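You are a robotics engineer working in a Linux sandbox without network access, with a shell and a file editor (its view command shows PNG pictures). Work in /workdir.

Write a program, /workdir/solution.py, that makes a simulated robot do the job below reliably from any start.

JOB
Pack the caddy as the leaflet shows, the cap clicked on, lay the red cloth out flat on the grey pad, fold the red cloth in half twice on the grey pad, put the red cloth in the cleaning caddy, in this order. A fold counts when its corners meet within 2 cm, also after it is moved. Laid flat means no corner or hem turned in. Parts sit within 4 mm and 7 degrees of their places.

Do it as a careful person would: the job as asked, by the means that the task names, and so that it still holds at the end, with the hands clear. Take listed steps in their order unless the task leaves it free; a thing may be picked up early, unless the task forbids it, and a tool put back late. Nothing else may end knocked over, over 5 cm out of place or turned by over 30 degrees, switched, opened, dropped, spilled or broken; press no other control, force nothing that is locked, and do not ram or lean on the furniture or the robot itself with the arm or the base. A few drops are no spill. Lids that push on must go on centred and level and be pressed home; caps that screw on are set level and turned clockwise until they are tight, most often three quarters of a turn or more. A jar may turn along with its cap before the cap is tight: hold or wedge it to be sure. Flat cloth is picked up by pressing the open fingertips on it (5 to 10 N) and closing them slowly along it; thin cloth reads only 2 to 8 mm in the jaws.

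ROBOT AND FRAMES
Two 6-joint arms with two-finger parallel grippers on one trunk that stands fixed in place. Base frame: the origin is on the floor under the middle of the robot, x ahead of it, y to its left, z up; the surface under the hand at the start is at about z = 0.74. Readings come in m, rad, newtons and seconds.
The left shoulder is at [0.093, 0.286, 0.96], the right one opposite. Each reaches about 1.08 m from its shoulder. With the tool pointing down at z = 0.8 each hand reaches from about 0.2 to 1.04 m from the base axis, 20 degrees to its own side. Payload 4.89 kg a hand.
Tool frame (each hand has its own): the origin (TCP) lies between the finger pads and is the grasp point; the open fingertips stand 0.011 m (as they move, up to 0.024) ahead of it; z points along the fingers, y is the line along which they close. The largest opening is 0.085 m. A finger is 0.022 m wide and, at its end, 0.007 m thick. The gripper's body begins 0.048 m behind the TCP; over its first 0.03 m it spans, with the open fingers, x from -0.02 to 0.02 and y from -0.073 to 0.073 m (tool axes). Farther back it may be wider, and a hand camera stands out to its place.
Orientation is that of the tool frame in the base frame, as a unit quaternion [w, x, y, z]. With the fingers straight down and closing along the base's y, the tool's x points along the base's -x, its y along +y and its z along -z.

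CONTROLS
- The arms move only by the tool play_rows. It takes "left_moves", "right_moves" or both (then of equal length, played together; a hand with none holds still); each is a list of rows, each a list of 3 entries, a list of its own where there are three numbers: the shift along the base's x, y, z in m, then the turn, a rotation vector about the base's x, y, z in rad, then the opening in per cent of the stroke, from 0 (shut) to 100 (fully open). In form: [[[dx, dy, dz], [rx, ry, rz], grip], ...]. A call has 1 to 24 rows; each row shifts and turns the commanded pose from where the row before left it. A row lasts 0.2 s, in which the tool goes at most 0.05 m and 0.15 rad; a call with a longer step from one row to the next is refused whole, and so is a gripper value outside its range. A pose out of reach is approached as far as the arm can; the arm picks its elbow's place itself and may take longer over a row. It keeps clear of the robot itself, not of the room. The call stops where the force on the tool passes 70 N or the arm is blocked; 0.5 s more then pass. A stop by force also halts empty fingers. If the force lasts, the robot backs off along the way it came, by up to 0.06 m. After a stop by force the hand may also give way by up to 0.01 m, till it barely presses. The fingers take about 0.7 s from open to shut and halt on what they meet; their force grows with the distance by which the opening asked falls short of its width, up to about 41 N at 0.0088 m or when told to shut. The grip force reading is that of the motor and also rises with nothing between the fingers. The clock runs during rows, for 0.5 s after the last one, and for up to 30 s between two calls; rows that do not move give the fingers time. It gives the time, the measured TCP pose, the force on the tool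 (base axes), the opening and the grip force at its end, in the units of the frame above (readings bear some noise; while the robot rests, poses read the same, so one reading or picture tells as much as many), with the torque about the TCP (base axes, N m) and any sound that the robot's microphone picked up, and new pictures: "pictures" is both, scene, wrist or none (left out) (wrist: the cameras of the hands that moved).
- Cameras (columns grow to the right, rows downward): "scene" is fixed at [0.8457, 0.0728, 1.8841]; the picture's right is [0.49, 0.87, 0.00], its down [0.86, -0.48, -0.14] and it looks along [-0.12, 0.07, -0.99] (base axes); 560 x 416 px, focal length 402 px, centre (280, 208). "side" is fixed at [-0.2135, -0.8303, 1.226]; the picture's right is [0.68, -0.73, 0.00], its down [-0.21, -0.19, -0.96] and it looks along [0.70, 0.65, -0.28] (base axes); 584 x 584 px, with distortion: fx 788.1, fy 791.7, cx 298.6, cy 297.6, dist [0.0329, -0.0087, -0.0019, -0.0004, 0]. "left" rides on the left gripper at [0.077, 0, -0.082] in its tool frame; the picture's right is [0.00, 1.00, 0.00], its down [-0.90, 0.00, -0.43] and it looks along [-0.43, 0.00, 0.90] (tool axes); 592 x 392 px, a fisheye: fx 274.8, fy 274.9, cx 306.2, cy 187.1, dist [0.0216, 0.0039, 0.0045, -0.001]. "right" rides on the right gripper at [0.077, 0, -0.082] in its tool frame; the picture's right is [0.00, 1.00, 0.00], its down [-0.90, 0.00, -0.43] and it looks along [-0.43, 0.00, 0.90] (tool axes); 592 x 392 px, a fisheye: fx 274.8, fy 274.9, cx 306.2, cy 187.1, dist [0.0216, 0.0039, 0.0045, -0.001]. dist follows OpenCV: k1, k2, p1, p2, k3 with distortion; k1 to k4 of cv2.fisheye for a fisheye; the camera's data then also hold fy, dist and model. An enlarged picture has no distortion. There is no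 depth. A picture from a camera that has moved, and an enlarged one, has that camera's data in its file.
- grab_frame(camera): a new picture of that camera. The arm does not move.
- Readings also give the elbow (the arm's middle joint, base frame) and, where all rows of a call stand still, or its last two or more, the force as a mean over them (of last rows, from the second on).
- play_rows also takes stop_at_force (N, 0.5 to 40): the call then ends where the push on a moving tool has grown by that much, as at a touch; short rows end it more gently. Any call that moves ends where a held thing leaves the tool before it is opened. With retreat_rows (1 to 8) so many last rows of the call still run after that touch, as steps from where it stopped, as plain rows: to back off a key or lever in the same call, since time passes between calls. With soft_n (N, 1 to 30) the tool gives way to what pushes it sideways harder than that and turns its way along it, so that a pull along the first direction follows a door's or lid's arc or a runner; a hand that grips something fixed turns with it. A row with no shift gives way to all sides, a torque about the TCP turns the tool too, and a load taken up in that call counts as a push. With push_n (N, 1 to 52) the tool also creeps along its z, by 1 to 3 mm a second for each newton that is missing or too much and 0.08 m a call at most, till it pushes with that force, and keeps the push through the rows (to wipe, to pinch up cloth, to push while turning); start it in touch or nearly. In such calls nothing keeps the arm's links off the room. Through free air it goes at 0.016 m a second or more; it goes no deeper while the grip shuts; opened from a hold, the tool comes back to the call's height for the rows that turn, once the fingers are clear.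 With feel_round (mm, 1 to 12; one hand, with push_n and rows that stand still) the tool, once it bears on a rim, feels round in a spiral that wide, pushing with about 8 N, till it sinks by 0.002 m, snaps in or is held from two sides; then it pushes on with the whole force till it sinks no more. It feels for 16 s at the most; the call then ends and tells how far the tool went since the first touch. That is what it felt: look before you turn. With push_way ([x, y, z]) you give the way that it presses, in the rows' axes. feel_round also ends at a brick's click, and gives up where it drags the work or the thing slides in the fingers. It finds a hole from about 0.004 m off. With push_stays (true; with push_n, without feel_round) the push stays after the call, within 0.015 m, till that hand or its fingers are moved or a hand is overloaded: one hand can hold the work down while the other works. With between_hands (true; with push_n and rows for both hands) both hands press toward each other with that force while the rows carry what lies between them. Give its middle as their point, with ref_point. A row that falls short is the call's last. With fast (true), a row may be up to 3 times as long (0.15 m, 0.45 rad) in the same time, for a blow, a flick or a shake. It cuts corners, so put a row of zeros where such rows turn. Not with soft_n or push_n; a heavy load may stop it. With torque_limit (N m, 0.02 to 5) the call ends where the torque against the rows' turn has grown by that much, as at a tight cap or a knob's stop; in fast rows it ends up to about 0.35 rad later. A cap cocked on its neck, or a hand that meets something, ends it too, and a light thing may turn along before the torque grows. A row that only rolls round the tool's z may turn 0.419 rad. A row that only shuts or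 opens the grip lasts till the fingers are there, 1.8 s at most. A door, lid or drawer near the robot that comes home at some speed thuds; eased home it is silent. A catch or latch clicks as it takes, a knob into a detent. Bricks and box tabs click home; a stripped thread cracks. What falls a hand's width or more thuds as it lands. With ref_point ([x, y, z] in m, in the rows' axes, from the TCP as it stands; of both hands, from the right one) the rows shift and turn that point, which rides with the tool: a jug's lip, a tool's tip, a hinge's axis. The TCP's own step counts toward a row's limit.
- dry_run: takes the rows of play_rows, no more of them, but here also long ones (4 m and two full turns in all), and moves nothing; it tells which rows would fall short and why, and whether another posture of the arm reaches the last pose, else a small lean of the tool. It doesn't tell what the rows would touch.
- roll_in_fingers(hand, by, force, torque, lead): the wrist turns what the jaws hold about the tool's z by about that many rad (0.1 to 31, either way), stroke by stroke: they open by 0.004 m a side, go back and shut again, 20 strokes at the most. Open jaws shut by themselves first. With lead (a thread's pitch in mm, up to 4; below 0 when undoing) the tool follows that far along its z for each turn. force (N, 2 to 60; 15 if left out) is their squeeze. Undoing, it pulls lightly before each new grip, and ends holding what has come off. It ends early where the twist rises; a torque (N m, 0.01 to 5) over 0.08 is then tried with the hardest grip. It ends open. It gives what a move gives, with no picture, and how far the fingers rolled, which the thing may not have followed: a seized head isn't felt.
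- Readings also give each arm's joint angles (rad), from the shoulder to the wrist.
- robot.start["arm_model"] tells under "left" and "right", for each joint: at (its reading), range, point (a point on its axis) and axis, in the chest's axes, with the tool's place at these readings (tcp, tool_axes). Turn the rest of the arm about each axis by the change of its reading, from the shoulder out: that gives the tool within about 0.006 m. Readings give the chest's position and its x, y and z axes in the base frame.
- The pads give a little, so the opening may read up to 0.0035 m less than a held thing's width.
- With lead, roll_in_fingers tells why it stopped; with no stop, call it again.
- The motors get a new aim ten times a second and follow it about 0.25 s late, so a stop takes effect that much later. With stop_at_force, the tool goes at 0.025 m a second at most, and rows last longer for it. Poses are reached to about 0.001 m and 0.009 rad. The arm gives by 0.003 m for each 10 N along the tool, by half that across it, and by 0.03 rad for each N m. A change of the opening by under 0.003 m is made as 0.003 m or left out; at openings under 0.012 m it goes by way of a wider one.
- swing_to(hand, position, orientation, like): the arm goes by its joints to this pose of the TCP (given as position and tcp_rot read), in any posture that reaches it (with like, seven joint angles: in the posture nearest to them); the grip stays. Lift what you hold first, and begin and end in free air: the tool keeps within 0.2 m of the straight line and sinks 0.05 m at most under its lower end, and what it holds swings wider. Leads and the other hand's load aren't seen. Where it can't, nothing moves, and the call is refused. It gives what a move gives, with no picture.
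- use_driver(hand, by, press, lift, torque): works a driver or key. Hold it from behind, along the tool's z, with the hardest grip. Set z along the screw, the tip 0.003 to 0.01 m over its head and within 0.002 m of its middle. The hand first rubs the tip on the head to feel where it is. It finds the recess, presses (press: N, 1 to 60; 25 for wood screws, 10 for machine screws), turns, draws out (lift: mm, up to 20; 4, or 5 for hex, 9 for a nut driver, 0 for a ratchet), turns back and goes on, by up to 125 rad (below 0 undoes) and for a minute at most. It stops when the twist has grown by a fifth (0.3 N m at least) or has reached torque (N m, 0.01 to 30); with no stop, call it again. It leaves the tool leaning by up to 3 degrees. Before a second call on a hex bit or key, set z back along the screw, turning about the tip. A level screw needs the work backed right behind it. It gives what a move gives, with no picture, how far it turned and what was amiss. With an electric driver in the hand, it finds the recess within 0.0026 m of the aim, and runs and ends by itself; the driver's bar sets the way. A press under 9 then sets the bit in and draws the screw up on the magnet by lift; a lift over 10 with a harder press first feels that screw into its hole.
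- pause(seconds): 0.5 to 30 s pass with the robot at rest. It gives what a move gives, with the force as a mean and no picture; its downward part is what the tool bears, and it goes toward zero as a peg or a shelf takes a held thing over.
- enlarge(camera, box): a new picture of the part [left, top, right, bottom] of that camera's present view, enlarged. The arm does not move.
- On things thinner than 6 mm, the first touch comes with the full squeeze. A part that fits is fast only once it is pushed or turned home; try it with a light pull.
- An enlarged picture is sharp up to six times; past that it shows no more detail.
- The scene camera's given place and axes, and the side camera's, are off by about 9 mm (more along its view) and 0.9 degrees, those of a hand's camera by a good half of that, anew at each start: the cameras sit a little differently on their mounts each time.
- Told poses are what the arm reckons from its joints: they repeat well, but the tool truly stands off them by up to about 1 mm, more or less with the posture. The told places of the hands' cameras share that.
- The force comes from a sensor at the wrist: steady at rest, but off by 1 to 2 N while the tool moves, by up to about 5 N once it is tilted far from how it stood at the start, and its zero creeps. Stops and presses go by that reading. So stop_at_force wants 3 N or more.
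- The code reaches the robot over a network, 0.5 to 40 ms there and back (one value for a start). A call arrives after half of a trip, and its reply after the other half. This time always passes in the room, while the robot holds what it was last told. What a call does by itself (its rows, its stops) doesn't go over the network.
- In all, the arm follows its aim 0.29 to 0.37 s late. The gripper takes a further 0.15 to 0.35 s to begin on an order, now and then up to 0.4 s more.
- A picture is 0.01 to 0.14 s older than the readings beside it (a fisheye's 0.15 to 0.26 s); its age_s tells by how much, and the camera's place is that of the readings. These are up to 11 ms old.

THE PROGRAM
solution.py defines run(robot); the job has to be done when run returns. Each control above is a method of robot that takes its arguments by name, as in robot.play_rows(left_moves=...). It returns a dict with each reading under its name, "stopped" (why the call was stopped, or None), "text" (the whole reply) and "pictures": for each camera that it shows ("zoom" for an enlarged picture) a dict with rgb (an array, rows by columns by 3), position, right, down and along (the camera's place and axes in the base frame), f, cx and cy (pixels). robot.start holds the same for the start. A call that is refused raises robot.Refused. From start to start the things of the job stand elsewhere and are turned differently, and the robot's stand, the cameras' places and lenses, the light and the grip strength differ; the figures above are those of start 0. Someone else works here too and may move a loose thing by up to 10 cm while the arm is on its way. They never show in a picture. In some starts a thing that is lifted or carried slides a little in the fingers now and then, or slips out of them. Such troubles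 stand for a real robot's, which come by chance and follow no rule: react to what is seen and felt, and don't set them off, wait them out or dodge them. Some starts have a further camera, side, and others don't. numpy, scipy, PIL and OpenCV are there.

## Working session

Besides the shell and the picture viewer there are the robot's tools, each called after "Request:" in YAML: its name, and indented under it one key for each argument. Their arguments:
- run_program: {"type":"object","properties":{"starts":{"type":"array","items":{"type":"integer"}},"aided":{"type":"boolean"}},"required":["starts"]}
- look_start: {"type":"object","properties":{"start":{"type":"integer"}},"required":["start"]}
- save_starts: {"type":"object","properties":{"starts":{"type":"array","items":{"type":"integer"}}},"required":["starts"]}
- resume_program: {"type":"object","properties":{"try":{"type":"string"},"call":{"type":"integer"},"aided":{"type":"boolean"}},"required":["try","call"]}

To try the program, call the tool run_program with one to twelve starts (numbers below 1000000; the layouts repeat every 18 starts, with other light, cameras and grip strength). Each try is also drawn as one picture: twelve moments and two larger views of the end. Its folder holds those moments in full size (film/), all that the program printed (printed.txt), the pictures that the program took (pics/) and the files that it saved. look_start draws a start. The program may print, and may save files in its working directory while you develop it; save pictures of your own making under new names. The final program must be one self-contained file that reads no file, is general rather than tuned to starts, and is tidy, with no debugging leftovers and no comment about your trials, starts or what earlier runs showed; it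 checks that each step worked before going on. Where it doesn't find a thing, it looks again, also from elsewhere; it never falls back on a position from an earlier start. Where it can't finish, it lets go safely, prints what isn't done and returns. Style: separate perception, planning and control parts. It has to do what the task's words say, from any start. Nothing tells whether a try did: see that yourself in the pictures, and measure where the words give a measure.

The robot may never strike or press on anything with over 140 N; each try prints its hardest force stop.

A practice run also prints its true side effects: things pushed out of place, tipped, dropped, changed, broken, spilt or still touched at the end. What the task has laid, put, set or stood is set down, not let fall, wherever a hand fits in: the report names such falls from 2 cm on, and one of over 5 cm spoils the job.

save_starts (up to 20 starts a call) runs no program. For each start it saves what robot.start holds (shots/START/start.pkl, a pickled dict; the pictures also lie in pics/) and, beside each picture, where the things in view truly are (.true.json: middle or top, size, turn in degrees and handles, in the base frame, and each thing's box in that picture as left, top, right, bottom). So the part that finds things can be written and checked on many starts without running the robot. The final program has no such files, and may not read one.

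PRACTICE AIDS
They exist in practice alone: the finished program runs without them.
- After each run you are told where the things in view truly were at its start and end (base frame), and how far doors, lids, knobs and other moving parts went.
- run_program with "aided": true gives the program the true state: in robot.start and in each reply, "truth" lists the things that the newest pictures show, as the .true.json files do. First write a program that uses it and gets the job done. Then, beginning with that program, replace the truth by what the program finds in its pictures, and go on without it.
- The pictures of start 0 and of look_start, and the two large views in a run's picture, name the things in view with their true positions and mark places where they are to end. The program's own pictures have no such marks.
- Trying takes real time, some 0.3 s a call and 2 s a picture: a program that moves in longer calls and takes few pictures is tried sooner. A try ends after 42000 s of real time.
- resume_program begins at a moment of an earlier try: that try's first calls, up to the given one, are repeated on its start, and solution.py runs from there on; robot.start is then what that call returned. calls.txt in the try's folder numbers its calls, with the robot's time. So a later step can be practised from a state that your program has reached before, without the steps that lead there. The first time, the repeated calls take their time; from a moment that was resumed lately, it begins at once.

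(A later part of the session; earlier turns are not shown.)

```bash
cd /workdir/dev; cat src/40_cloth.py src/90_job.py src/70_ctl.py
```

```text
# ======================================================================================
# Perception: the cloth
# ======================================================================================

CLOTH_SIDE = 0.296
# With no, one and two folds: the limits of the sides along and across the first fold, and of unevenness.
LIMITS = (((0.288, 0.308), (0.288, 0.308), 0.008),
          ((0.284, 0.307), (0.138, 0.156), 0.01),
          ((0.126, 0.163), (0.138, 0.163), 0.014))


def disc(radius):
    return cv2.getStructuringElement(cv2.MORPH_ELLIPSE, (2 * radius + 1,) * 2)


class Edge:
    """A stretch of the cloth's outline, with a point for each millimetre and the cloth on its left."""

    def __init__(self, line, merit=0.0):
        self.line, self.merit = line, merit
        self.length = Sheet.STEP * (len(line) - 1)

    def at(self, run):
        """The point this far along, and the way out of the cloth there."""
        index = int(np.clip(run / Sheet.STEP, 0, len(self.line) - 1))
        near = self.line[max(index - 22, 0):index + 23]
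        return self.line[index], np.cross(unit(near[-1] - near[0]), UP)


def straight_edge(points, origin, out):
    """The outward normal and the offset of the line through points that face about this way from the origin."""
    side = np.cross(UP, out)
    depth, across, weights = (points - origin) @ out, (points - origin) @ side, np.ones(len(points))
    if len(points) < 20:
        raise Trouble("an edge of the cloth is not to be seen")
    for scale in (0.008, 0.004, 0.002, 0.002):
        slope, offset = np.polyfit(across, depth, 1, w=weights)
        inside = offset + slope * across - depth
        weights = 1 / (1 + (inside / np.where(inside > 0, scale, 2 * scale)) ** 2)
    normal = unit(out - slope * side)
    return normal, normal @ (origin + offset * out)


def meeting(first, second, height):
    """Where two straight edges meet."""
    return at_height(np.linalg.solve([first[0][:2], second[0][:2]], [first[1], second[1]]), height)


class Sheet:
    """The cloth as one view shows it, laid onto a level plane; share is how much of it lies open."""

    STEP = 0.001

    def __init__(self, view, centre, size, table):
        self.plan, self.eye = Plan(centre, size, self.STEP), view.pose.p
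        self.rgb = cv2.GaussianBlur(self.plan.picture(view), (0, 0), 0.8)
        self.colours = Colours(self.rgb)
        self.seen = self.plan.seen(view) & within(table, self.plan.points, -0.004)
        self.mask = self.segment()
        self.share = self.mask.sum() * (self.STEP / CLOTH_SIDE) ** 2
        self.outline = np.zeros((0, 3))
        if self.share:
            contour = cv2.findContours(self.mask, cv2.RETR_EXTERNAL, cv2.CHAIN_APPROX_NONE)[0][0]
            self.outline = self.evenly(self.plan.point(contour[:, 0]))

    def segment(self):
        """The checks that are red or pink, and the white ones among and beside them."""
        colours = self.colours
        pink = cv2.morphologyEx((colours.pink & self.seen).astype(np.uint8), cv2.MORPH_OPEN, disc(1))
        labels, count = ndimage.label(cv2.morphologyEx(pink, cv2.MORPH_CLOSE, disc(10)))
        sizes = np.bincount(labels.ravel(), minlength=2)[1:]
        if sizes.max() * self.STEP ** 2 < 0.001:
            return np.zeros_like(pink)
        core = ndimage.binary_fill_holes(labels == 1 + sizes.argmax()).astype(np.uint8)
        weight = (core & pink).astype(np.float32)
        red = self.rgb[..., 0]
        usual = cv2.blur(red * weight, (61, 61)) / (cv2.blur(weight, (61, 61)) + 1e-6)
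        white = ((red > 0.72 * usual) & (colours.redness > -0.1) & ~colours.wood & ~colours.yellow
                 & (cv2.dilate(core, disc(22)) > 0) & self.seen)
        mask = cv2.morphologyEx((white | (weight > 0)).astype(np.uint8), cv2.MORPH_OPEN, disc(1))
        mask = cv2.morphologyEx(mask | cv2.erode(core, disc(5)), cv2.MORPH_CLOSE, disc(2))
        labels, _ = ndimage.label(mask)
        return ndimage.binary_fill_holes(
            labels == 1 + np.bincount(labels.ravel())[1:].argmax()).astype(np.uint8)

    def evenly(self, points):
        """A closed line, smoothed, counterclockwise and with a point for each millimetre."""
        points = ndimage.gaussian_filter1d(points, 1.2, axis=0, mode="wrap")
        if np.cross(points - points.mean(0), np.roll(points, -1, 0) - points)[:, 2].sum() < 0:
            points = points[::-1]
        points = np.vstack([points, points[:1]])
        run = np.append(0.0, np.cumsum(np.linalg.norm(np.diff(points, axis=0), axis=1)))
        return np.column_stack([np.interp(np.arange(0, run[-1], self.STEP), run, c) for c in points.T])

    def bends(self, reach=16):
        """By how much the outline turns left round each of its points."""
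        line = self.outline
        ahead, behind = np.roll(line, -reach, 0) - line, line - np.roll(line, reach, 0)
        return np.arctan2(np.cross(behind, ahead)[:, 2], (behind * ahead).sum(1))

    def alignment(self):
        """0 to 1 for each point of the outline: how well the checks run along it, as at a hem."""
        line = ndimage.gaussian_filter1d(self.outline, 6, axis=0, mode="wrap")
        inward = np.cross(UP, np.roll(line, -1, 0) - np.roll(line, 1, 0))
        inward /= np.linalg.norm(inward, axis=1, keepdims=True)
        cells = self.plan.cell(line[:, None] + np.arange(0.003, 0.0245, self.STEP)[:, None] * inward[:, None])
        strip = cv2.remap(self.colours.redness.astype(np.float32), *np.float32(cells.transpose(2, 0, 1)),
                          cv2.INTER_LINEAR)

        def along(values):
            return ndimage.uniform_filter1d(values, 43, axis=0, mode="wrap")

        base = along(strip).mean(1) ** 2
        stripes = along(strip).var(1) * np.maximum(along(strip.mean(1) ** 2) - base, 0.0)
        return 2 * np.sqrt(stripes) / (along((strip ** 2).mean(1)) - base + 1e-9)

    def hems(self):
        """Stretches of the outline that are hems rather than folds, the best first."""
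        count, bends = len(self.outline), self.bends()
        peaks = (bends == ndimage.maximum_filter1d(bends, 21, mode="wrap")) & (bends > 0.55)
        worth = np.clip(self.alignment() - 0.55, -0.2, 0.25) / 0.25
        worth[peaks & (bends > 1.15) | (bends < -1.0)] = -count
        line, peaks, hems = np.vstack([self.outline] * 3), np.flatnonzero(np.tile(peaks, 3)), []
        first, size = np.meshgrid(np.arange(count, 2 * count, 2), np.arange(60, min(300, count // 2), 2))
        early, late = line[first + 30] - line[first], line[first + size] - line[first + size - 30]
        least = 0.7 if self.share > 0.35 else 0.15
        straight = (early * late).sum(-1) > least * (early ** 2).sum(-1)
        while first.size:
            total = np.cumsum(np.tile(worth, 3))
            merits = np.where(straight, total[first + size] - total[first - 1], 0.0)
            if merits.max() < 25:
                break
            a, b = first.flat[merits.argmax()], (first + size).flat[merits.argmax()]
            worth[np.arange(a, b) % count] = -count
            a = min(peaks[(peaks > a - 36) & (peaks < a + 10)], key=lambda i: abs(i - a), default=a)
            b = min(peaks[(peaks < b + 36) & (peaks > b - 10)], key=lambda i: abs(i - b), default=b)
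            hems.append(Edge(line[a:b + 1], self.STEP * merits.max()))
        return hems

    def tips(self, shunned=None):
        """Where the outline juts out; first what looks like a corner and is far from the shunned point."""
        bends, aligned = self.bends(25), self.alignment()
        peaks = np.flatnonzero((bends == ndimage.maximum_filter1d(bends, 41, mode="wrap")) & (bends > 0.5))
        scores = np.minimum(bends, 1.6) + np.roll(aligned, 28) + np.roll(aligned, -28)
        if shunned is not None:
            scores += 10 * np.linalg.norm(self.outline - shunned, axis=1)
        return self.outline[peaks[np.argsort(-scores[peaks])]]

    def ends(self):
        """The two points of the outline that lie farthest apart."""
        points = self.outline[::3]
        return points[list(np.unravel_index(cdist(points, points).argmax(), (len(points),) * 2))]

    def at(self, layer, points):
        """What a layer of the plan holds at these points."""
        cells = np.clip(self.plan.cell(points).round().astype(int), 0, len(layer) - 1)
        return layer[cells[:, 1], cells[:, 0]]

    def in_view(self, points):
        """Which of the points are well away from the table's edge and from what hides the cloth."""
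        return self.at(cv2.erode(self.seen.astype(np.uint8), disc(6)), points) > 0

    def breadth(self, origin, out, beyond):
        """How broad the cloth is from this far on, going from the origin in the direction out."""
        line = self.outline[(self.outline - origin) @ out > beyond]
        return np.ptp(line @ np.cross(UP, out)) if len(line) else 0.0

    def end(self, corner, out, way):
        """The Pose of the doubled cloth's end that faces about out: at its corners, with x toward its spine."""
        line = self.outline[self.in_view(self.outline)]
        inward, onward = (corner - line) @ out, (line - corner) @ way
        end = straight_edge(line[(np.abs(inward) < 0.025) & (np.abs(onward - 0.075) < 0.055)], corner, out)
        hem = straight_edge(line[(np.abs(onward) < 0.025) & (np.abs(inward - 0.05) < 0.03)], corner, -way)
        return Pose(meeting(end, hem, corner[2]), turn(UP * (bearing(way) + bearing(end[0]) - bearing(out))))

    def depth(self, points):
        """How far inside the outline the points lie; below zero outside."""
        return (np.where(self.at(self.mask, points) > 0, 1.0, -1.0)
                * cdist(np.asarray(points)[:, :2], self.outline[:, :2]).min(1))


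class Quad:
    """Four straight edges fitted to a sheet's outline; edge i runs from corner i to the next.

    Edge 0 faces away from the robot. blunt tells how far each corner lies from the cloth;
    tucked allows for a corner that curls up, and so seems farther from the camera than it is;
    lacking adds by how much an obtuse corner falls short of a square's.
    """

    def __init__(self, sheet):
        self.sheet, line, shown = sheet, sheet.outline, sheet.in_view(sheet.outline)
        middle, _, angle = cv2.minAreaRect((1000 * line[:, :2]).astype(np.float32))
        middle, edges = at_height(np.array(middle) / 1000, sheet.plan.z), []
        for quarter in range(4):
            out = heading(wrap(math.radians(angle), math.pi / 2) + quarter * math.pi / 2)
            depth, across = (line - middle) @ out, np.abs((line - middle) @ np.cross(UP, out))
            near = (depth > 0.6 * depth.max()) & (across < 0.85 * across.max())
            edges.append(straight_edge(line[near & shown if (near & shown).sum() > 40 else near], middle, out))
        self.outs, offsets = map(np.array, zip(*edges))
        self.corners = np.array([meeting(edges[i - 1], edges[i], middle[2]) for i in range(4)])
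        self.middle = self.corners.mean(0)
        self.lengths = np.linalg.norm(np.roll(self.corners, -1, 0) - self.corners, axis=1)
        self.blunt = cdist(self.corners, line).min(1) * sheet.in_view(self.corners)
        slants = [unit(c - self.middle) @ (c - sheet.eye) / (sheet.eye - c)[2] for c in self.corners]
        self.tucked = np.maximum(self.blunt + 0.01 * np.array(slants), 0.0)
        self.lacking = self.tucked + CLOTH_SIDE * np.maximum((self.outs * np.roll(self.outs, 1, 0)).sum(1), 0.0)
        self.rim, self.strays = line[shown], np.abs((offsets - line[shown] @ self.outs.T).min(1))
        self.ragged = self.strays.max(initial=0.0)  #D

    def midpoint(self, edge):
        return (self.corners[edge] + self.corners[(edge + 1) % 4]) / 2

    def flaw(self, folds, leeway=0.0):
        """Why this is not the whole cloth, lying neatly with so many folds; None if it is.

        The first fold lies at edge 0; while it is the only one, a hand holds it and it may be uneven.
        """
        along, across, ragged = LIMITS[folds]
        if not all(least - leeway < side < most for side, (least, most) in zip(self.lengths, (along, across) * 2)):
            return "its sides measure %s mm" % np.round(1000 * self.lengths).astype(int).tolist()
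        points, misses = np.vstack([self.rim, self.corners]), np.append(self.strays, self.blunt - 0.003)
        if misses[(points - self.middle) @ self.outs[0] < (0.035 if folds == 1 else 1.0)].max() > ragged + leeway:
            return "its outline is ragged"
        return None
# ======================================================================================
# The job
# ======================================================================================

class Job:
    """Takes the steps in their order, and keeps the list of what is still to do."""

    CLOTH_STEPS = ["lay the cloth flat", "fold it once", "fold it again", "put it in the caddy"]

    def __init__(self, robot):
        room = Room()
        self.rig = Rig(robot, room)
        self.survey = Survey(self.rig, room)
        self.packer = Packer(self.rig, room, self.survey)
        self.folder = Folder(self.rig, room, self.survey)
        self.to_do = ["pack the " + part.name for part in PARTS] + self.CLOTH_STEPS

    def work(self):
        self.survey.begin()
        checkpoint(self.rig, "begin")  #D
        for part in PARTS:
            self.survey.overview()
            self.packer.pack(part)
            self.to_do.pop(0)
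            checkpoint(self.rig, part.name.split()[-1])  #D
        for attempt in self.rig.attempts(8):
            self.to_do = list(self.CLOTH_STEPS)
            try:
                if attempt:
                    self.folder.free_hands()
                return self.see_to_cloth()
            except Trouble as trouble:
                print("Starting afresh with the cloth, as %s." % trouble)
                log("TROUBLE afresh", trouble)  #D
        raise Hopeless("the cloth does not come out right")

    def see_to_cloth(self):
        quad = self.folder.lay_flat()
        checkpoint(self.rig, "flat")  #D
        self.to_do.pop(0)
        quad, keeper, spine = self.folder.fold_once(quad)
        self.to_do.pop(0)
        quad = self.folder.fold_again(quad, keeper, spine)
        self.to_do.pop(0)
        self.folder.stow(quad, -SIDES[keeper])
        self.to_do.pop(0)

    def let_go(self):
        """Sets down what the hands hold and takes them clear, as far as that can be done."""
        worker = self.packer if len(self.to_do) > len(self.CLOTH_STEPS) else self.folder
        for step in (worker.free_hands, self.rig.park):
            try:
                step()
            except Trouble as trouble:
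                print("While letting go: %s." % trouble)


def run(robot):
    debug_start(robot)  #D
    job = Job(robot)
    try:
        job.work()
    except (Trouble, Hopeless) as reason:
        log("GIVING UP", reason)  #D
        print("Giving up, as %s." % reason)
        job.let_go()
    except Exception: log(traceback.format_exc())  #D
    print("Not done: %s." % ", ".join(job.to_do) if job.to_do else "The job is done.")
# ======================================================================================
# Control: the robot's motions and senses
# ======================================================================================

ROW_SHIFT, ROW_TURN, ROWS_PER_CALL = 0.046, 0.144, 24
PATIENCE = 2400.0  # s after which no new attempt is begun
PARKING = {"left": Pose([0.45, 0.5, 1.05], tool_axes()), "right": Pose([0.45, -0.5, 1.05], tool_axes())}


def other_hand(hand):
    return HANDS[hand == HANDS[0]]


class Rig:
    """Keeps the newest readings, turns poses into rows and takes the pictures."""

    def __init__(self, robot, room):
        self.robot, self.room = robot, room
        self.reading = robot.start
        chest = np.array(robot.start["chest position"])
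        self.arms = {h: ArmModel(robot.start["arm_model"][h], chest) for h in HANDS}
        self.cameras = {name: Camera(name, robot.start["pictures"][name],
                                     self.pose(name) if name in HANDS else None)
                        for name in HANDS + ("scene",)}
        self.asked = {h: self.gap(h) for h in HANDS}
        self.loads = dict.fromkeys(HANDS)
        self.still = True

    def pose(self, hand):
        w, x, y, z = self.reading[hand + "_tcp_rot"]
        return Pose(self.reading[hand + "_position"], Rotation.from_quat([x, y, z, w]).as_matrix())

    def gap(self, hand):
        return self.reading[hand + "_finger_gap"]

    def force(self, hand):
        return np.array(self.reading[hand + "_wrist_force"])

    def squeeze(self, hand):
        return self.reading[hand + "_grip_force"]

    def heard(self, *sounds):
        return any(line.startswith("heard") and sound in line
                   for line in self.reading["text"].splitlines() for sound in sounds)

    def attempts(self, count):
        """Counts attempts, as long as there is time for them."""
        return itertools.takewhile(lambda _: self.reading["time_s"] < PATIENCE, range(count))

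    def balls(self, hand):
        return self.arms[hand].balls(self.pose(hand), self.gap(hand))

    def play(self, paths, gaps=None, **options):
        """Plays one row for each pose of the hands' paths; tells whether a touch ended it."""
        count = len(next(iter(paths.values())))
        gaps = {h: np.broadcast_to((gaps or {}).get(h, self.asked[h]), count) for h in paths}
        last = {h: self.pose(h) for h in paths}
        for hand, path in paths.items():
            if not all(self.arms[hand].reaches(pose, 0.001) for pose in path):
                raise Trouble("the %s hand cannot reach along its path" % hand)
        for first in range(0, count, ROWS_PER_CALL):
            moves = {}
            for hand, path in paths.items():
                rows = []
                for i in range(first, min(first + ROWS_PER_CALL, count)):
                    self.asked[hand] = float(np.clip(gaps[hand][i], 0.0, STROKE))
                    rows.append([(path[i].p - last[hand].p).tolist(),
                                 turn_between(last[hand].R, path[i].R).tolist(),
                                 100.0 * self.asked[hand] / STROKE])
                    last[hand] = path[i]
                moves[hand + "_moves"] = rows
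            try:
                self.reading, self.still = self.robot.play_rows(**moves, **options), False
            except self.robot.Refused as refusal:
                raise Trouble("the robot refused a move: %s" % refusal) from refusal
            played(self, paths, count, options)  #D
            reason = self.reading["stopped"]
            if reason and ("as much as was asked" in reason
                           or "feel_round" in options and "left the tool" not in reason):
                return True
            if reason or "out of reach" in self.reading["text"]:
                raise Stopped(reason or "a pose was out of reach")
        return False

    def move(self, goals, gaps=None, step=ROW_SHIFT, **options):
        """Moves the hands together along straight lines through their lists of poses."""
        goals = {h: [self.pose(h)] + (g if isinstance(g, list) else [g]) for h, g in goals.items()}
        paths = {h: [] for h in goals}
        for leg in range(1, len(next(iter(goals.values())))):
            count = 1
            for poses in goals.values():
                a, b = poses[leg - 1], poses[leg]
                count = max(count, math.ceil(np.linalg.norm(b.p - a.p) / step),
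                            math.ceil(np.linalg.norm(turn_between(a.R, b.R)) / ROW_TURN))
            for hand, poses in goals.items():
                paths[hand] += [poses[leg - 1].toward(poses[leg], (i + 1) / count)
                                for i in range(count)]
        return self.play(paths, gaps, **options)

    def grip(self, gaps, rows=1, **options):
        """Takes the fingers to these openings, in so many rows."""
        return self.play({h: [self.pose(h)] * rows for h in gaps},
                         {h: np.linspace(self.asked[h], g, rows + 1)[1:] for h, g in gaps.items()},
                         **options)

    def travel(self, hand, goal, gap=None):
        """Takes the hand, with what it holds, round the obstacles to the goal."""
        widest = max(self.gap(hand), gap or 0.0)
        other = self.balls(other_hand(hand))
        if ball_gap(self.arms[hand].balls(goal, self.gap(hand) if gap is None else gap), other) < -0.008:
            raise Trouble("the hands are in each other's way")
        route = plan_route(self.arms[hand], self.pose(hand), goal, widest, self.room, other, self.loads[hand])
        self.move({hand: route}, None if gap is None else {hand: gap})

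    def parked(self, hand):
        return np.linalg.norm(self.pose(hand).p - PARKING[hand].p) < 0.01

    def park(self, *hands):
        """Takes the hands out of each other's way and out of the scene camera's view."""
        for hand in sorted(hands or HANDS, key=lambda h: self.pose(h).p[0]):
            if not self.parked(hand):
                self.travel(hand, PARKING[hand])

    def rest(self, seconds=0.5):
        self.reading, self.still = self.robot.pause(seconds=seconds), True

    def view(self, camera, take, key):
        if not self.still:
            self.rest()
        balls = [self.balls(hand) for hand in HANDS if hand != camera]
        if camera in HANDS:
            tool, own = self.pose(camera), placed_balls(self.pose(camera), self.gap(camera))
            balls.append(own[tool.inverse().apply(own[:, :3])[:, 2] > -0.06])
        blockers = np.vstack(balls) + [0.0, 0.0, 0.0, 0.002]
        reply = take()
        pictured(self, camera, reply)  #D
        return View(self.cameras[camera], reply["pictures"][key], blockers)

    def look(self, camera):
        return self.view(camera, lambda: self.robot.grab_frame(camera=camera), camera)

    def zoom(self, camera, point, size):
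        """An enlarged view that is about this high (m) at the point."""
        own = self.cameras[camera]
        eye = (self.pose(camera) @ own.mount if camera in HANDS else own.mount) @ own.correction
        shape = np.array([1.0, 1.0]) if camera in HANDS else own.lens.size / own.lens.size[1]
        half = min(own.lens.f[0] * math.atan(size / 2 / np.linalg.norm(point - eye.p)), 190.0) * shape
        middle = np.clip(own.lens.pixels(eye.inverse().apply(point)), half, own.lens.size - half)
        box = [int(v) for v in np.concatenate([middle - half, middle + half])]
        return self.view(camera, lambda: self.robot.enlarge(camera=camera, box=box), "zoom")
```

```bash
cd /workdir/dev; cat src/30_fixtures.py; cat src/55_room.py
```

```text
# ======================================================================================
# Perception: the pad, the caddy and the leaflet
# ======================================================================================

TABLE_HEIGHT = 0.74
WORK_AREA = ((0.9, 0.0, TABLE_HEIGHT), (0.9, 1.7))


def best_rectangle(plan, inside, around, size, yaws):
    """The level pose of a rectangle that is full of one mask and ringed by another."""
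    reach = int(np.hypot(*size) / 2 / plan.step) + 8
    grid = np.stack(np.meshgrid(*[np.arange(-reach, reach + 1)] * 2), -1) * plan.step
    best = (-1.0, None)
    for yaw in yaws:
        beyond = (np.abs(grid @ turn(UP * yaw)[:2, :2]) - np.array(size) / 2).max(-1)
        body, ring = beyond < 0, (beyond > 0) & (beyond < 0.015)
        score = sum(share * cv2.filter2D(mask.astype(np.float32), -1,
                                         (kernel / kernel.sum()).astype(np.float32),
                                         borderType=cv2.BORDER_CONSTANT)
                    for share, mask, kernel in ((0.6, inside, body), (0.4, around, ring)))
        _, top, _, cell = cv2.minMaxLoc(score)
        if top > best[0]:
            best = (top, Pose(plan.point(cell), turn(UP * yaw)))
    return best


class Pad:
    """The grey pad; its frame lies in the middle of its top."""

    SIDE, THICKNESS = 0.356, 0.004

    @classmethod
    def edges(cls, eye):
        edges = Edges.frame(np.zeros(3), [cls.SIDE] * 2, NOT_GREEN, 0.008)
        flank_shows = ((eye - edges.points) * edges.outward).sum(1) > 0
        edges.points[flank_shows, 2] = -cls.THICKNESS
        return edges

    @classmethod
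    def spot(cls, view):
        plan = Plan(*WORK_AREA, 0.005)
        colours = Colours(plan.picture(view))
        score, pose = best_rectangle(plan, colours.dark & plan.seen(view), colours.green,
                                     [cls.SIDE] * 2, np.radians(np.arange(-45, 45, 3)))
        return pose.raised(cls.THICKNESS) if score > 0.6 else None


def calibrate(pad, views, pad_doubt, height_doubt=1e-5):
    """Fits the pad's pose, and the way each camera sits on its mount, to views of the pad.

    Returns the pose and, for each view, the share of the pad's outline that fits."""
    cameras = list({v.camera.name: v.camera for v in views}.values())
    before = {c.name: c.correction for c in cameras}
    doubt = np.concatenate([[pad_doubt, pad_doubt, height_doubt, 4 * pad_doubt]] + [
        [0.004] * 3 + [0.008] * 3 if c.name in HANDS else [0.01] * 3 + [0.02] * 3 for c in cameras])

    def unpack(x):
        return (pad.nudged(np.array([x[0], x[1], x[2], 0, 0, x[3]])),
                {c.name: before[c.name].nudged(x[4 + 6 * i:10 + 6 * i])
                 for i, c in enumerate(cameras)})

    def misses(x):
        pose, corrections = unpack(x)
        return np.concatenate([m.misses(pose, m.view.told @ corrections[m.view.camera.name])
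                               for m in matches])

    x, pose = np.zeros(len(doubt)), pad
    for reach in (0.022, 0.014, 0.008, 0.004, 0.003):
        matches = [Matches(v, pose, Pad.edges(pose.inverse().apply(v.pose.p)), reach) for v in views]
        x = solve(misses, doubt, x, 0.4 * reach)
        pose, corrections = unpack(x)
        for camera in cameras:
            camera.correction = corrections[camera.name]
    return pose, [(np.abs(m.misses(pose)) < 0.0012).sum() / max(m.tried, 1) for m in matches]


def aim_camera(view, seen, true):
    """Turns the view's camera on its mount so that what it saw at one point lies at another."""
    a, b = (unit(view.pose.inverse().apply(p)) for p in (seen, true))
    view.camera.correction = view.camera.correction @ Pose(np.zeros(3), turn(np.cross(a, b)))


class Caddy:
    """The caddy; its frame lies under its middle, with x toward the block of sockets."""

    SIZE, BLOCK, HEIGHT = (0.28, 0.224), 0.07, 0.042
    WALL, WALL_HEIGHT, FLOOR, SOCKET_DEPTH = 0.007, 0.028, 0.006, 0.034
    TRAY_MIDDLE = np.array([-0.031, 0.0, FLOOR])
    ROUND_SOCKET = np.array([0.105, 0.068, HEIGHT])
    WIDE_SOCKET = np.array([0.105, -0.003, HEIGHT])
    SMALL_SOCKET = np.array([0.105, -0.072, HEIGHT])

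    @classmethod
    def edges(cls, eye):
        edges = (Edges.ring(cls.ROUND_SOCKET, 0.022, BRIGHT, inward=True)
                 + Edges.frame(cls.WIDE_SOCKET, (0.047, 0.027), BRIGHT, 0.003, inward=True)
                 + Edges.frame(cls.SMALL_SOCKET, (0.018, 0.018), BRIGHT, 0.002, inward=True))
        top = Edges.frame(np.array([0.105, 0.0, cls.HEIGHT]), (cls.BLOCK, cls.SIZE[1]), WOODEN)
        top = top.only((top.outward[:, 0] > -0.5) & (((eye - top.points) * top.outward).sum(1) < 0))
        foot = Edges.frame(np.zeros(3), cls.SIZE, WOODEN, 0.008)
        return edges + top + foot.only(((eye - foot.points) * foot.outward).sum(1) > 0.02)

    @classmethod
    def spot(cls, view, table):
        plan = Plan(at_height(WORK_AREA[0], table + 0.025), WORK_AREA[1], 0.005)
        colours = Colours(plan.picture(view))
        score, pose = best_rectangle(plan, colours.wood, ~colours.wood, cls.SIZE,
                                     np.radians(np.arange(-90, 90, 4)))
        if score < 0.65:
            return None
        guesses = [Pose(at_height(pose.p, table), pose.R @ turn(UP * a)) for a in np.arange(4) * math.pi / 2]
        return max((cls.refine(g, [view], 0.02) for g in guesses), key=lambda fit: fit[1])[0]

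    @classmethod
    def refine(cls, pose, views, reach=0.005):
        return fit_pose(cls, pose, views, [reach, reach, 0.0007, 0, 0, 4 * reach],
                        [r for r in (0.02, 0.01, 0.005, 0.0025, 0.0015) if r <= reach])

    @classmethod
    def boxes(cls, pose):
        (length, width), wall, high = cls.SIZE, cls.WALL, cls.WALL_HEIGHT
        shapes = [((0.105, 0, cls.HEIGHT / 2), (cls.BLOCK, width, cls.HEIGHT)),
                  (((wall - length) / 2, 0, high / 2), (wall, width, high)),
                  ((0, (width - wall) / 2, high / 2), (length, wall, high)),
                  ((0, (wall - width) / 2, high / 2), (length, wall, high))]
        return [Box(pose @ Pose(middle), size) for middle, size in shapes]


def spot_leaflet(view, pad):
    """A box round the leaflet, which leans back from its lower edge behind the pad."""
    plan = Plan(pad.apply([0.3, 0.0, -Pad.THICKNESS]), (0.4, 1.1), 0.004)
    colours = Colours(plan.picture(view))
    white = colours.grey & (colours.level > 1.45 * np.median(colours.level[colours.green]))
    white = cv2.morphologyEx(white.astype(np.uint8), cv2.MORPH_CLOSE, np.ones((3, 3)))
    labels, count = ndimage.label(white)
    sizes = np.bincount(labels.ravel(), minlength=2)[1:]
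    foot, yaw, width = pad.apply([Pad.SIDE / 2, 0.0, 0.0]), 0.0, 0.7
    if count and sizes.max() * plan.step ** 2 > 0.01:
        sheet = labels == 1 + sizes.argmax()
        rows = np.flatnonzero(sheet.any(1))
        front = plan.point(np.column_stack([sheet[rows].argmax(1), rows]))
        best = 0
        for angle in np.radians(np.arange(-35, 36, 1.0)):
            depth = front @ heading(angle)
            near = depth < np.sort(depth)[4] + 0.007
            if near.sum() > max(best, 40):
                best, side = near.sum(), front[near] @ heading(angle + math.pi / 2)
                foot = (np.sort(depth)[4] * heading(angle)
                        + (side.min() + side.max()) / 2 * heading(angle + math.pi / 2))
                yaw, width = angle, np.ptp(side) + 0.02
    leaning = Pose(at_height(foot, plan.z), turn(UP * yaw) @ turn([0.0, 0.55, 0.0]))
    return Box(leaning @ Pose([0.05, 0.0, 0.16]), (0.1, width, 0.38))


def spot_table(view, pad):
    """The outline of the green table, as far as the view shows it or the pad lies on it."""
    plan = Plan(at_height(WORK_AREA[0], pad.p[2] - Pad.THICKNESS), WORK_AREA[1], 0.005)
    green = Colours(plan.picture(view)).green & plan.seen(view)
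    green = cv2.morphologyEx(green.astype(np.uint8), cv2.MORPH_OPEN, np.ones((5, 5)))
    labels, _ = ndimage.label(green)
    large = np.flatnonzero(np.bincount(labels.ravel()) * plan.step ** 2 > 0.02)
    under_pad = pad.apply((Pad.SIDE / 2 + 0.008) * np.array(brick((-1, 1), (-1, 1), (0,))))
    return ConvexHull(np.vstack([plan.points[np.isin(labels, large) & (labels > 0)], under_pad])[:, :2]).equations


def within(outline, points, margin=0.0):
    return (np.asarray(points)[..., :2] @ outline[:, :2].T + outline[:, 2] < margin).all(-1)


def spot_heap(view, table, outline):
    """A box round the cloth, however it lies."""
    plan = Plan(at_height(WORK_AREA[0], table + 0.015), WORK_AREA[1], 0.005)
    pink = Colours(plan.picture(view)).rosy & plan.seen(view) & within(outline, plan.points, -0.01)
    labels, _ = ndimage.label(cv2.morphologyEx(pink.astype(np.uint8), cv2.MORPH_CLOSE, np.ones((7, 7))))
    sizes = np.bincount(labels.ravel(), minlength=2)[1:]
    if sizes.max() * plan.step ** 2 < 0.003:
        return None
    cells = np.argwhere(labels == 1 + sizes.argmax())[:, ::-1].astype(np.float32)
    middle, size, angle = cv2.minAreaRect(cells)
    return Box(Pose(at_height(plan.point(middle), table + 0.03), turn(UP * math.radians(angle))),
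               np.append(np.array(size) * plan.step, 0.06))
SLIDE = 0.03


class Room:
    """What stands where, as far as it is known."""

    SEATS = {part: Pose(socket + UP * (middle - Caddy.SOCKET_DEPTH), turn(UP * math.pi / 2))
             for part, socket, middle in ((BOTTLE, Caddy.ROUND_SOCKET, 0.063),
                                          (CAP, Caddy.ROUND_SOCKET, 0.116),
                                          (ERASER, Caddy.WIDE_SOCKET, 0.0425),
                                          (BRUSH, Caddy.SMALL_SOCKET, 0.0675))}

    def __init__(self):
        self.pad = self.caddy = self.leaflet = self.heap = self.outline = None
        self.brink = 0.5  # how far before the pad's middle the table ends
        self.loose = {}
        self.packed = set()

    @property
    def table(self):
        return self.pad.p[2] - Pad.THICKNESS

    def slab(self, top):
        """A box for the table, from its near edge on and up to this height over the pad."""
        return Box(self.pad @ Pose([1.0 - self.brink, 0.0, top - 0.4]), (2.0, 4.0, 0.8))

    def seat(self, part):
        return self.caddy @ self.SEATS[part]

    def level_at(self, points):
        """Height of the table, the pad or the caddy under the points."""
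        level = np.where((np.abs(self.pad.inverse().apply(points)[..., :2]) < Pad.SIDE / 2).all(-1),
                         self.pad.p[2], self.table)
        if self.caddy is None:
            return level
        on_block = self.caddy.inverse().apply(points)[..., 0] > Caddy.SIZE[0] / 2 - Caddy.BLOCK
        return np.where(self.in_caddy(points), self.table + np.where(on_block, Caddy.HEIGHT, Caddy.FLOOR), level)

    def in_caddy(self, points, margin=0.0):
        return (np.abs(self.caddy.inverse().apply(points)[..., :2]) < np.array(Caddy.SIZE) / 2 + margin).all(-1)

    def part_boxes(self, without=None):
        poses = {**self.loose, **{part: self.seat(part) for part in self.packed}}
        return [box for part, pose in poses.items() if part is not without
                for box in part.boxes(pose)]

    def boxes(self, without=None, cloth=True):
        """All that stands up from the table."""
        return (self.part_boxes(without) + ([] if self.caddy is None else Caddy.boxes(self.caddy))
                + [box for box in (self.leaflet, self.heap if cloth else None) if box is not None])


def glide(arm, a, b):
    """Close poses from a to b, along which the wrist stays inside its range."""
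    tilt = np.cross(a.R[:, 2], b.R[:, 2])
    tilt = unit(tilt) * math.atan2(np.linalg.norm(tilt), a.R[:, 2] @ b.R[:, 2])
    first, last = arm.roll(a), arm.roll(b)

    def between(count):
        return [arm.rolled(a.p + t * (b.p - a.p), turn(t * tilt) @ a.R[:, 2], first + t * (last - first))
                for t in np.arange(count + 1) / count]

    rough = between(8)
    swing = max(np.linalg.norm(turn_between(p.R, q.R)) for p, q in zip(rough, rough[1:])) * 8
    return between(max(1, math.ceil(np.linalg.norm(b.p - a.p) / 0.038), math.ceil(swing / 0.125)))[1:]


def plan_route(arm, start, goal, gap, room, other_arm, load=None):
    """A path from start to goal that keeps clear and low; load is (part, its pose in the tool)."""
    boxes = Boxes(room.boxes(without=load and load[0]) + [room.slab(0.0)])

    def clearance(pose):
        balls = arm.balls(pose, gap)
        if load:
            balls = np.vstack([balls, load[0].balls_at((pose @ load[1]).raised(-SLIDE / 2))])
        return min(boxes.gap(balls), ball_gap(balls, other_arm) - 0.01)

    def lifted(pose, height):
        return arm.drawn_in(Pose(at_height(pose.p, height), pose.R))

    def least_height(pose, margin):
        return next((z for z in np.arange(pose.p[2], 1.3, 0.015)
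                     if clearance(lifted(pose, z)) > margin), np.inf)

    def route(track, margin):
        """The track, raised over what is in its way."""
        needs = [min(margin, at_start + 0.25 * np.linalg.norm(q.p - start.p),
                     at_goal + 0.25 * np.linalg.norm(q.p - goal.p)) for q in track]
        heights = np.array([least_height(q, need) for q, need in zip(track, needs)])
        if not np.isfinite(heights).all():
            return None
        bumps = np.where(heights > [q.p[2] for q in track], heights, 0.0)
        apart = np.abs(np.subtract.outer(*[np.arange(len(track))] * 2))
        heights = np.maximum(heights, (bumps - 0.025 * np.maximum(apart - 1, 0)).max(1))
        path = [start] + [lifted(q, z) for q, z in zip(track, heights)] + [goal]
        needs = [at_start] + needs + [at_goal]
        for a, b, need in zip(path, path[1:], np.minimum(needs[:-1], needs[1:])):
            if not arm.reaches(b, 0.003) or clearance(a.toward(b, 0.5)) < min(need, 0.012) - 0.002:
                return None
        return [b for a, b in zip(path, path[1:])
                if np.linalg.norm(b.p - a.p) + np.abs(b.R - a.R).max() > 1e-4] or [goal]

    at_start, at_goal = clearance(start) - 0.002, clearance(goal) - 0.002
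    direct = [start] + glide(arm, start, goal)
    hubs = [arm.drawn_in(direct[len(direct) // 2], inward) for inward in (0.12, 0.25, -0.16)]
    tracks = [direct] + [[start] + glide(arm, start, hub) + glide(arm, hub, goal) for hub in hubs]
    for margin in (0.028, 0.012):
        routes = []
        for track in tracks:
            routes += filter(None, [route(track, margin)])
            if routes and not load:
                break
        if routes:
            return min(routes, key=lambda r: sum(q.p[2] - room.table for q in r))
    raise Trouble("no free way for the hand")


def plan_look(arm, mount, target, distance, room, yaws=(0.0, 0.6, -0.6, 1.2, -1.2), leans=None):
    """A pose from which the hand's camera looks at the target from this far; None if there is none."""
    boxes = Boxes(room.boxes())
    for lean in np.arange(-0.2, 0.9, 0.1) if leans is None else leans:
        for yaw in yaws:
            R = tool_axes(arm.outward(target) + yaw, lean)
            pose = Pose(target - R @ (distance * mount.R[:, 2] + mount.p), R)
            if arm.reaches(pose, 0.02) and boxes.gap(arm.balls(pose, STROKE)) > 0.035:
                return pose
    return None
```

```bash
cd /workdir/dev; cat src/72_survey.py; grep -n "def brick" -A4 src/*.py; cat ed.py
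```

```text
# ======================================================================================
# Control: looking
# ======================================================================================

class Survey:
    """Takes pictures, and keeps the room up to date with what they show."""

    def __init__(self, rig, room):
        self.rig, self.room = rig, room
        self.views = {part: [] for part in PARTS}
        self.phantoms = []
        self.cap_known = False

    def begin(self):
        """Finds the pad and the table, and from the pad's outline how each camera sits on its mount."""
        rig, room = self.rig, self.room
        rig.move(PARKING)
        scene = rig.look("scene")
        room.pad = seen = Pad.spot(scene) or self.search_pad()
        room.leaflet = spot_leaflet(scene, room.pad)
        for _ in range(2):
            views = self.pad_views("left") + self.pad_views("right")
            guess = next(filter(None, map(Pad.spot, views)), room.pad)
            room.pad, shares = calibrate(guess, views, 0.05, 0.01)
            log("calibrated", room.pad.p, np.round(shares, 2))  #D
            if np.median(shares) > 0.6:
                break
        room.pad = calibrate(self.touch_pad(), views, 0.005)[0]
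        log("touched", room.pad.p)  #D
        rig.park()
        aim_camera(scene, seen.p, room.pad.p)
        calibrate(room.pad, [rig.zoom("scene", room.pad.p, 0.56)], 1e-5)
        room.outline = spot_table(scene, room.pad)
        runs = np.arange(Pad.SIDE / 2, 0.4, 0.002)
        room.brink = runs[within(room.outline, room.pad.apply(np.outer(runs, [-1, 0, 0])))].max(initial=runs[0])
        self.touch_brink()

    def search_pad(self):
        """Looks for the pad again, then with each hand's camera from high up."""
        rig = self.rig
        pad = Pad.spot(rig.look("scene"))
        for hand in HANDS:
            if pad is None:
                rig.move({hand: Pose([0.55, 0.12 * SIDES[hand], 1.15], tool_axes())})
                pad = Pad.spot(rig.look(hand))
                rig.move({hand: PARKING[hand]})
        if pad is None:
            raise Hopeless("the grey pad is not to be seen")
        return pad

    def touch_brink(self):
        """Feels with the side of the shut fingers just where the table ends."""
        rig, room = self.rig, self.room
        ahead = room.pad.R[:, 0]
        tool = Pose(room.pad.apply([-room.brink - 0.011, -0.05, finger_reach(0.0) - 0.018]),
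                    tool_axes(bearing(ahead)))
        rig.travel("right", tool.shifted(-0.04 * ahead), 0.0)
        touched = (rig.move({"right": tool.shifted(-0.008 * ahead)}, step=0.005, stop_at_force=4.0)
                   or rig.move({"right": tool.shifted(0.012 * ahead)}, step=0.001, stop_at_force=3.0))
        if touched:
            room.brink -= (rig.pose("right").p - tool.p) @ ahead
        log("brink", touched, room.brink, room.pad.p[0] - room.brink, rig.force("right"))  #D
        rig.move({"right": tool.shifted(-0.04 * ahead)})

    def touch_pad(self):
        """The pad's pose, with its height as the shut fingertips feel it."""
        rig, pad = self.rig, self.room.pad
        tool = Pose(pad.apply([-0.08, -0.06, finger_reach(0.0)]), tool_axes())
        rig.travel("right", tool.raised(0.04), 0.0)
        touched = (rig.move({"right": tool.raised(0.006)}, step=0.005, stop_at_force=4.0)
                   or rig.move({"right": tool.raised(-0.008)}, step=0.001, stop_at_force=3.0))
        height = rig.pose("right").p[2] - tool.p[2]
        rig.move({"right": tool.raised(0.04)})
        return pad.raised(height) if touched and abs(height) < 0.006 else pad

    def pad_views(self, hand):
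        """Views of the pad from all round, taken with one hand."""
        rig, side, views = self.rig, SIDES[hand], []
        rig.park(other_hand(hand))
        for yaws, leans in (((0.0,), (0.45,)), ((-1.5 * side, -1.2 * side), (-0.2, 0.0, 0.2)),
                            ((0.0,), (-0.1, 0.1)), ((1.5 * side, 1.2 * side), (-0.2, 0.0, 0.2)),
                            ((2.6 * side, 2.2 * side), (-0.5, -0.7))):
            pose = plan_look(rig.arms[hand], rig.cameras[hand].mount, self.room.pad.p, 0.38,
                             self.room, yaws, leans)
            if pose:
                rig.travel(hand, pose)
                views.append(rig.look(hand))
        return views

    def screened(self, view, without=None):
        return view.behind(self.room.boxes(without, cloth=False))

    def overview(self):
        """Finds the caddy, the leaflet, the loose parts and the cloth with the scene camera."""
        rig, room = self.rig, self.room
        rig.park()
        scene = rig.look("scene")
        room.leaflet = spot_leaflet(scene, room.pad)
        guesses = list(filter(None, [Caddy.spot(scene, room.table), room.caddy])) or [self.search_caddy()]
        zooms, fits = [rig.zoom("scene", guesses[0].raised(Caddy.HEIGHT).p, 0.42)], []
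        for room.caddy in guesses:
            fits.append(Caddy.refine(room.caddy, [zooms[0].behind(room.part_boxes())], 0.01))
        log("  caddy fits", [round(fit[1], 2) for fit in fits])  #D
        room.caddy = max(fits, key=lambda fit: fit[1])[0]
        earlier, room.loose = room.loose, {}
        for part in (BOTTLE, ERASER, BRUSH, CAP):
            if part in room.packed:
                continue
            hints = [scene.on_level(middle, room.table + 0.02)
                     for middle in colour_blobs(self.screened(scene), part.key, room.outline)[:3]]
            best = FAIR_FIT
            for hint in ([earlier[part].p] if part in earlier else []) + hints:
                view = next((z for z in zooms if z.frames(hint, 75)), None)
                if view is None:
                    view = rig.zoom("scene", hint, 0.42)
                    zooms.append(view)
                best = max(best, self.spot(part, view, best))
                if best > SURE_FIT:
                    break
        room.heap = spot_heap(scene.behind(room.part_boxes()), room.table, room.outline)
        told(self)  #D

    def sweep(self, near):
        """Yields slanting views of the whole table, taken with the hands from a point outward and from two sides."""
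        pad = self.room.pad
        grid = pad.apply(brick((-0.08, 0.14), (-0.55, -0.3, 0.0, 0.3, 0.55), (0.0,)))
        points = [at_height(near, pad.p[2])] + sorted(grid, key=lambda point: np.linalg.norm(point - near))
        for yaws, point in itertools.product(((0.0, 0.6, -0.6), (1.3, -1.3)), points):
            hand = HANDS[int(point[1] < pad.p[1])]
            if self.peer(hand, point, 0.36, yaws=yaws, leans=(0.3, 0.45, 0.15, 0.0)):
                yield self.rig.zoom(hand, point, 0.42)

    def search_caddy(self):
        """Looks for the caddy with the hands' cameras."""
        for view in self.sweep(self.room.pad.p):
            caddy = Caddy.spot(self.rig.look(view.camera.name), self.room.table)
            if caddy:
                self.rig.park()
                return caddy
        raise Hopeless("the caddy is not to be seen")

    def cloth(self):
        """Finds the caddy and the cloth, and takes the cloth's shape; with a hand's camera if need be."""
        room = self.room
        self.overview()
        for view in itertools.chain([None], self.sweep(room.pad.p)):
            if view:
                room.heap = spot_heap(view.behind(room.part_boxes()), room.table, room.outline)
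            if room.heap:
                middle = at_height(room.heap.pose.p, room.level_at(room.heap.pose.p) + 0.002)
                size = max(2 * np.linalg.norm(room.heap.half[:2]) + 0.06, 0.3)
                sheet = self.cloth_round(middle, size, view.camera.name if view else "scene")
                if sheet.share:
                    return sheet
        raise Hopeless("the cloth is not to be seen")

    def cloth_round(self, middle, size, camera="scene"):
        """The cloth as an enlarged view of this size shows it round a point."""
        view = self.rig.zoom(camera, middle, size).behind(self.room.part_boxes() + [self.room.leaflet])
        return Sheet(view, middle, size + 0.04, self.room.outline)

    def spot(self, part, view, least):
        """Seeks a part in a view and notes its pose if the fit passes least; returns the fit, or zero."""
        view = self.screened(view, part)
        pose, score = spot_part(part, view, self.room.outline, self.room.level_at, phantoms=self.phantoms)
        log("  spot", part.name, view.camera.name, round(score, 2), pose and pose.p)  #D
        if score > least:
            self.room.loose[part], self.views[part] = pose, [view]
            self.cap_known &= part is not CAP
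        return score if score > least else 0.0

    def distrust(self, part):
        """Forgets where a part was seen, and is wary of that place for the next few looks."""
        self.phantoms = self.phantoms[-1:] + [self.room.loose.pop(part).p]

    def peer(self, hand, point, distance, **choices):
        """Takes the hand's camera to where it looks at the point; tells whether it could."""
        rig = self.rig
        pose = plan_look(rig.arms[hand], rig.cameras[hand].mount, point, distance, self.room, **choices)
        if pose:
            rig.park(other_hand(hand))
            rig.travel(hand, pose, STROKE)
        return pose is not None

    def find(self, part, near):
        """Looks for a part from above, in its seat, in the caddy, and from a point on all over the table."""
        room = self.room
        self.overview()
        seen = room.loose.get(part)
        if seen is None or np.linalg.norm((seen.p - room.seat(part).p)[:2]) < 0.03:
            self.check_seat(part)
        if room.loose.get(part) is seen and (seen is None or room.in_caddy(seen.p, 0.015)):
            self.check_tray(part)
        if part not in room.loose and not any(self.spot(part, view, GOOD_FIT) for view in self.sweep(near)):
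            raise Hopeless("the %s is not to be seen" % part.name)

    def check_tray(self, part):
        """Seeks a part that has fallen into the caddy or onto its walls, from above and then from aside."""
        rig, room = self.rig, self.room
        rig.park()
        view = rig.zoom("scene", room.caddy.p, 0.42).behind(room.part_boxes(part) + [room.leaflet])
        pose, score = max((spot_part(model, view, room.outline, lambda _: room.table + height, PROPPED)
                           for model in ([part, FELT] if part is ERASER else [part])
                           for height in (Caddy.FLOOR, Caddy.WALL_HEIGHT)), key=lambda fit: fit[1])
        log("  on the caddy", round(score, 2), pose and off(rig, part, pose))  #D
        if score > FAIR_FIT and self.peer("right", pose.p, 0.24, leans=np.arange(0.2, 0.9, 0.1)):
            views = [view, self.close_up("right", part, pose)]
            pose, score = refine_part(part, pose, views, PROPPED, WIDE_REACHES)
            log("  from aside", round(score, 2), off(rig, part, pose))  #D
            if score > FAIR_FIT + 0.05:
                room.loose[part], self.views[part] = pose, views

    def close_up(self, hand, part, pose):
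        return self.screened(self.rig.zoom(hand, pose.p, 1.1 * part.size.max() + 0.05), part)

    def check_loose(self, hand, part):
        """Takes a close look at a loose part, and finds it anew if it has been moved."""
        room = self.room
        view = self.close_up(hand, part, room.loose[part])
        pose, score = reconsider(part, refine_part(part, room.loose[part], [view]), view)
        unmoved = np.linalg.norm(pose.p - room.loose[part].p) < 0.004
        log("  check", part.name, round(score, 2), off(self.rig, part, pose))  #D
        if score > GOOD_FIT:
            self.views[part] = self.views[part][-2:] + [view] if unmoved else [view]
            room.loose[part] = refine_part(part, pose, self.views[part], reaches=(0.004, 0.003))[0]
            log("  joint", len(self.views[part]), off(self.rig, part, room.loose[part]))  #D
            return room.loose[part]
        propped, score = refine_part(part, pose, self.views[part][-2:] + [view], PROPPED, WIDE_REACHES)
        log("  propped", round(score, 2), off(self.rig, part, propped))  #D
        if not self.spot(part, self.rig.zoom(hand, pose.p, 0.4), max(score, SURE_FIT) - 0.04):
            if score < GOOD_FIT:
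                self.distrust(part)
                raise Trouble("the %s is not where it was seen" % part.name)
            room.loose[part], self.views[part] = propped, self.views[part] + [view]
        return room.loose[part]

    def in_hand(self, hand):
        """The held part's pose in the tool's frame as the hand's camera shows it; None if it does not."""
        tool, (part, held) = self.rig.pose(hand), self.rig.loads[hand]
        view = self.close_up(hand, part, tool @ held).seen_from(tool)
        tips = Pose([0.0, 0.0, finger_reach(self.rig.gap(hand))])
        guesses = [tips @ Pose(np.zeros(3), turn([0.0, pivot, 0.0])) @ tips.inverse() @ held
                   for pivot in (0.0, 0.15, -0.15)]
        pose, share = max((fit_pose(part, guess, [view], GRIPPED, (0.008, 0.004, 0.002, 0.001))
                           for guess in guesses), key=lambda fit: fit[1])
        log("  in hand", part.name, round(share, 2), (1000 * (pose.p - held.p)).round(1), np.degrees(turn_between(held.R, pose.R)).round(1), off(self.rig, part, tool @ pose))  #D
        return pose if share > 0.35 else None

    def check_cap(self):
        """Looks at an end of the loose cap, to tell its open end from its top."""
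        rig, room = self.rig, self.room
        cap = room.loose[CAP]
        for hand in sorted(HANDS, key=lambda h: np.linalg.norm(cap.p - rig.arms[h].base)):
            endwise = wrap(bearing(cap.R[:, 2]) - rig.arms[hand].outward(cap.p), math.pi)
            choices = {} if abs(cap.R[2, 2]) > 0.7 else dict(
                yaws=endwise + np.array([0.0, 0.5, -0.5, 0.8, -0.8]), leans=(0.35, 0.6))
            if self.peer(hand, cap.p, 0.22, **choices):
                cap = self.check_loose(hand, CAP)
                view = self.views[CAP][-1]
                seen = refine_part(CAP, cap, [view], reaches=(0.003, 0.0015))[0]
                facing = cap.R[:, 2] @ unit(view.pose.p - cap.p)
                log("  hollow", round(hollowness(view, seen), 2), round(facing, 2))  #D
                if abs(facing) > 0.3:
                    if (hollowness(view, seen) > 0.2) == (facing > 0):
                        room.loose[CAP] = Pose(cap.p, cap.R * [1, -1, -1])
                    self.cap_known = True
                    return

    def check_caddy(self, hand, point):
        """Takes a close look at the caddy round a point; returns how far that point has moved."""
        rig, room = self.rig, self.room
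        part, held = rig.loads[hand] or (None, None)
        screens = room.part_boxes(part) + (part.boxes(rig.pose(hand) @ held) if part else [])
        before = room.caddy
        pose, share = Caddy.refine(before, [rig.zoom(hand, point, 0.3).behind(screens)])
        log("  caddy", round(share, 2), caddy_off(rig, pose))  #D
        if share < FAIR_FIT:
            wide = rig.look(hand).behind(screens)
            guesses = [before, Caddy.spot(rig.look("scene"), room.table), Caddy.spot(wide, room.table)]
            pose, share = max((Caddy.refine(guess, [wide], 0.02) for guess in guesses if guess),
                              key=lambda fit: fit[1])
            log("  caddy anew", round(share, 2), caddy_off(rig, pose))  #D
            if share < 0.4:
                raise Trouble("the caddy is not where it was seen")
        room.caddy = pose
        return np.linalg.norm((pose @ before.inverse()).apply(point) - point)

    def track_caddy(self, screen):
        """Looks at the caddy past the hands and a screen."""
        rig, room = self.rig, self.room
        before, screens = room.caddy, room.part_boxes() + [screen]
        pose, share = Caddy.refine(before, [rig.zoom("scene", before.p, 0.42).behind(screens)], 0.01)
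        log("  tracked", round(share, 2), caddy_off(rig, pose))  #D
        if share < FAIR_FIT:
            guess = Caddy.spot(rig.look("scene"), room.table) or before
            pose, share = Caddy.refine(guess, [rig.zoom("scene", guess.p, 0.42).behind([screen])], 0.02)
            log("  tracked anew", round(share, 2), caddy_off(rig, pose))  #D
        if share > FAIR_FIT:
            room.caddy = pose

    def check_seat(self, part):
        """Looks at a part's place; a part that is seen there counts as loose at that pose."""
        room = self.room
        elsewhere, room.loose[part] = room.loose.get(part), room.seat(part).raised(0.01)
        reached = self.peer("right", room.seat(part).p, 0.24, leans=np.arange(0.2, 0.9, 0.1))
        del room.loose[part]
        if not reached:
            raise Trouble("the caddy is out of reach")
        self.check_caddy("right", room.seat(part).p)
        seat = room.seat(part)
        view = self.close_up("right", part, seat)
        fits = [refine_part(part, seat.raised(height), [view], (0.001, 0.001, 0.004, 0.03, 0.03, 0.05),
                            (0.006, 0.004, 0.002)) for height in (0.0, 0.01, 0.02)]
        pose, score = max(fits, key=lambda fit: fit[1] - 4.0 * abs(fit[0].p[2] - seat.p[2]))
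        log("  seated", part.name, [round(f[1], 2) for f in fits], (pose.p - seat.p) * 1000, round(part.offset(pose, seat)[1], 3), off(self.rig, part, pose))  #D
        if score > 0.45:
            room.loose[part], self.views[part] = pose, []
        elif elsewhere:
            room.loose[part] = elsewhere
src/10_geom.py:36:def brick(x, y, z):
src/10_geom.py-37-    return list(itertools.product(x, y, z))
src/10_geom.py-38-
src/10_geom.py-39-
src/10_geom.py-40-def tool_axes(yaw=0.0, lean=0.0):
def sub(f,a,b):
    f='/workdir/dev/src/'+f if '/' not in f else f
    s=open(f).read(); assert s.count(a)==1,(f,a,s.count(a)); open(f,'w').write(s.replace(a,b))
def between(f,a,b,new):
    f='/workdir/dev/src/'+f if '/' not in f else f
    s=open(f).read(); i=s.index(a); j=s.index(b,i+1) if b else len(s); open(f,'w').write(s[:i]+new+s[j:])
```

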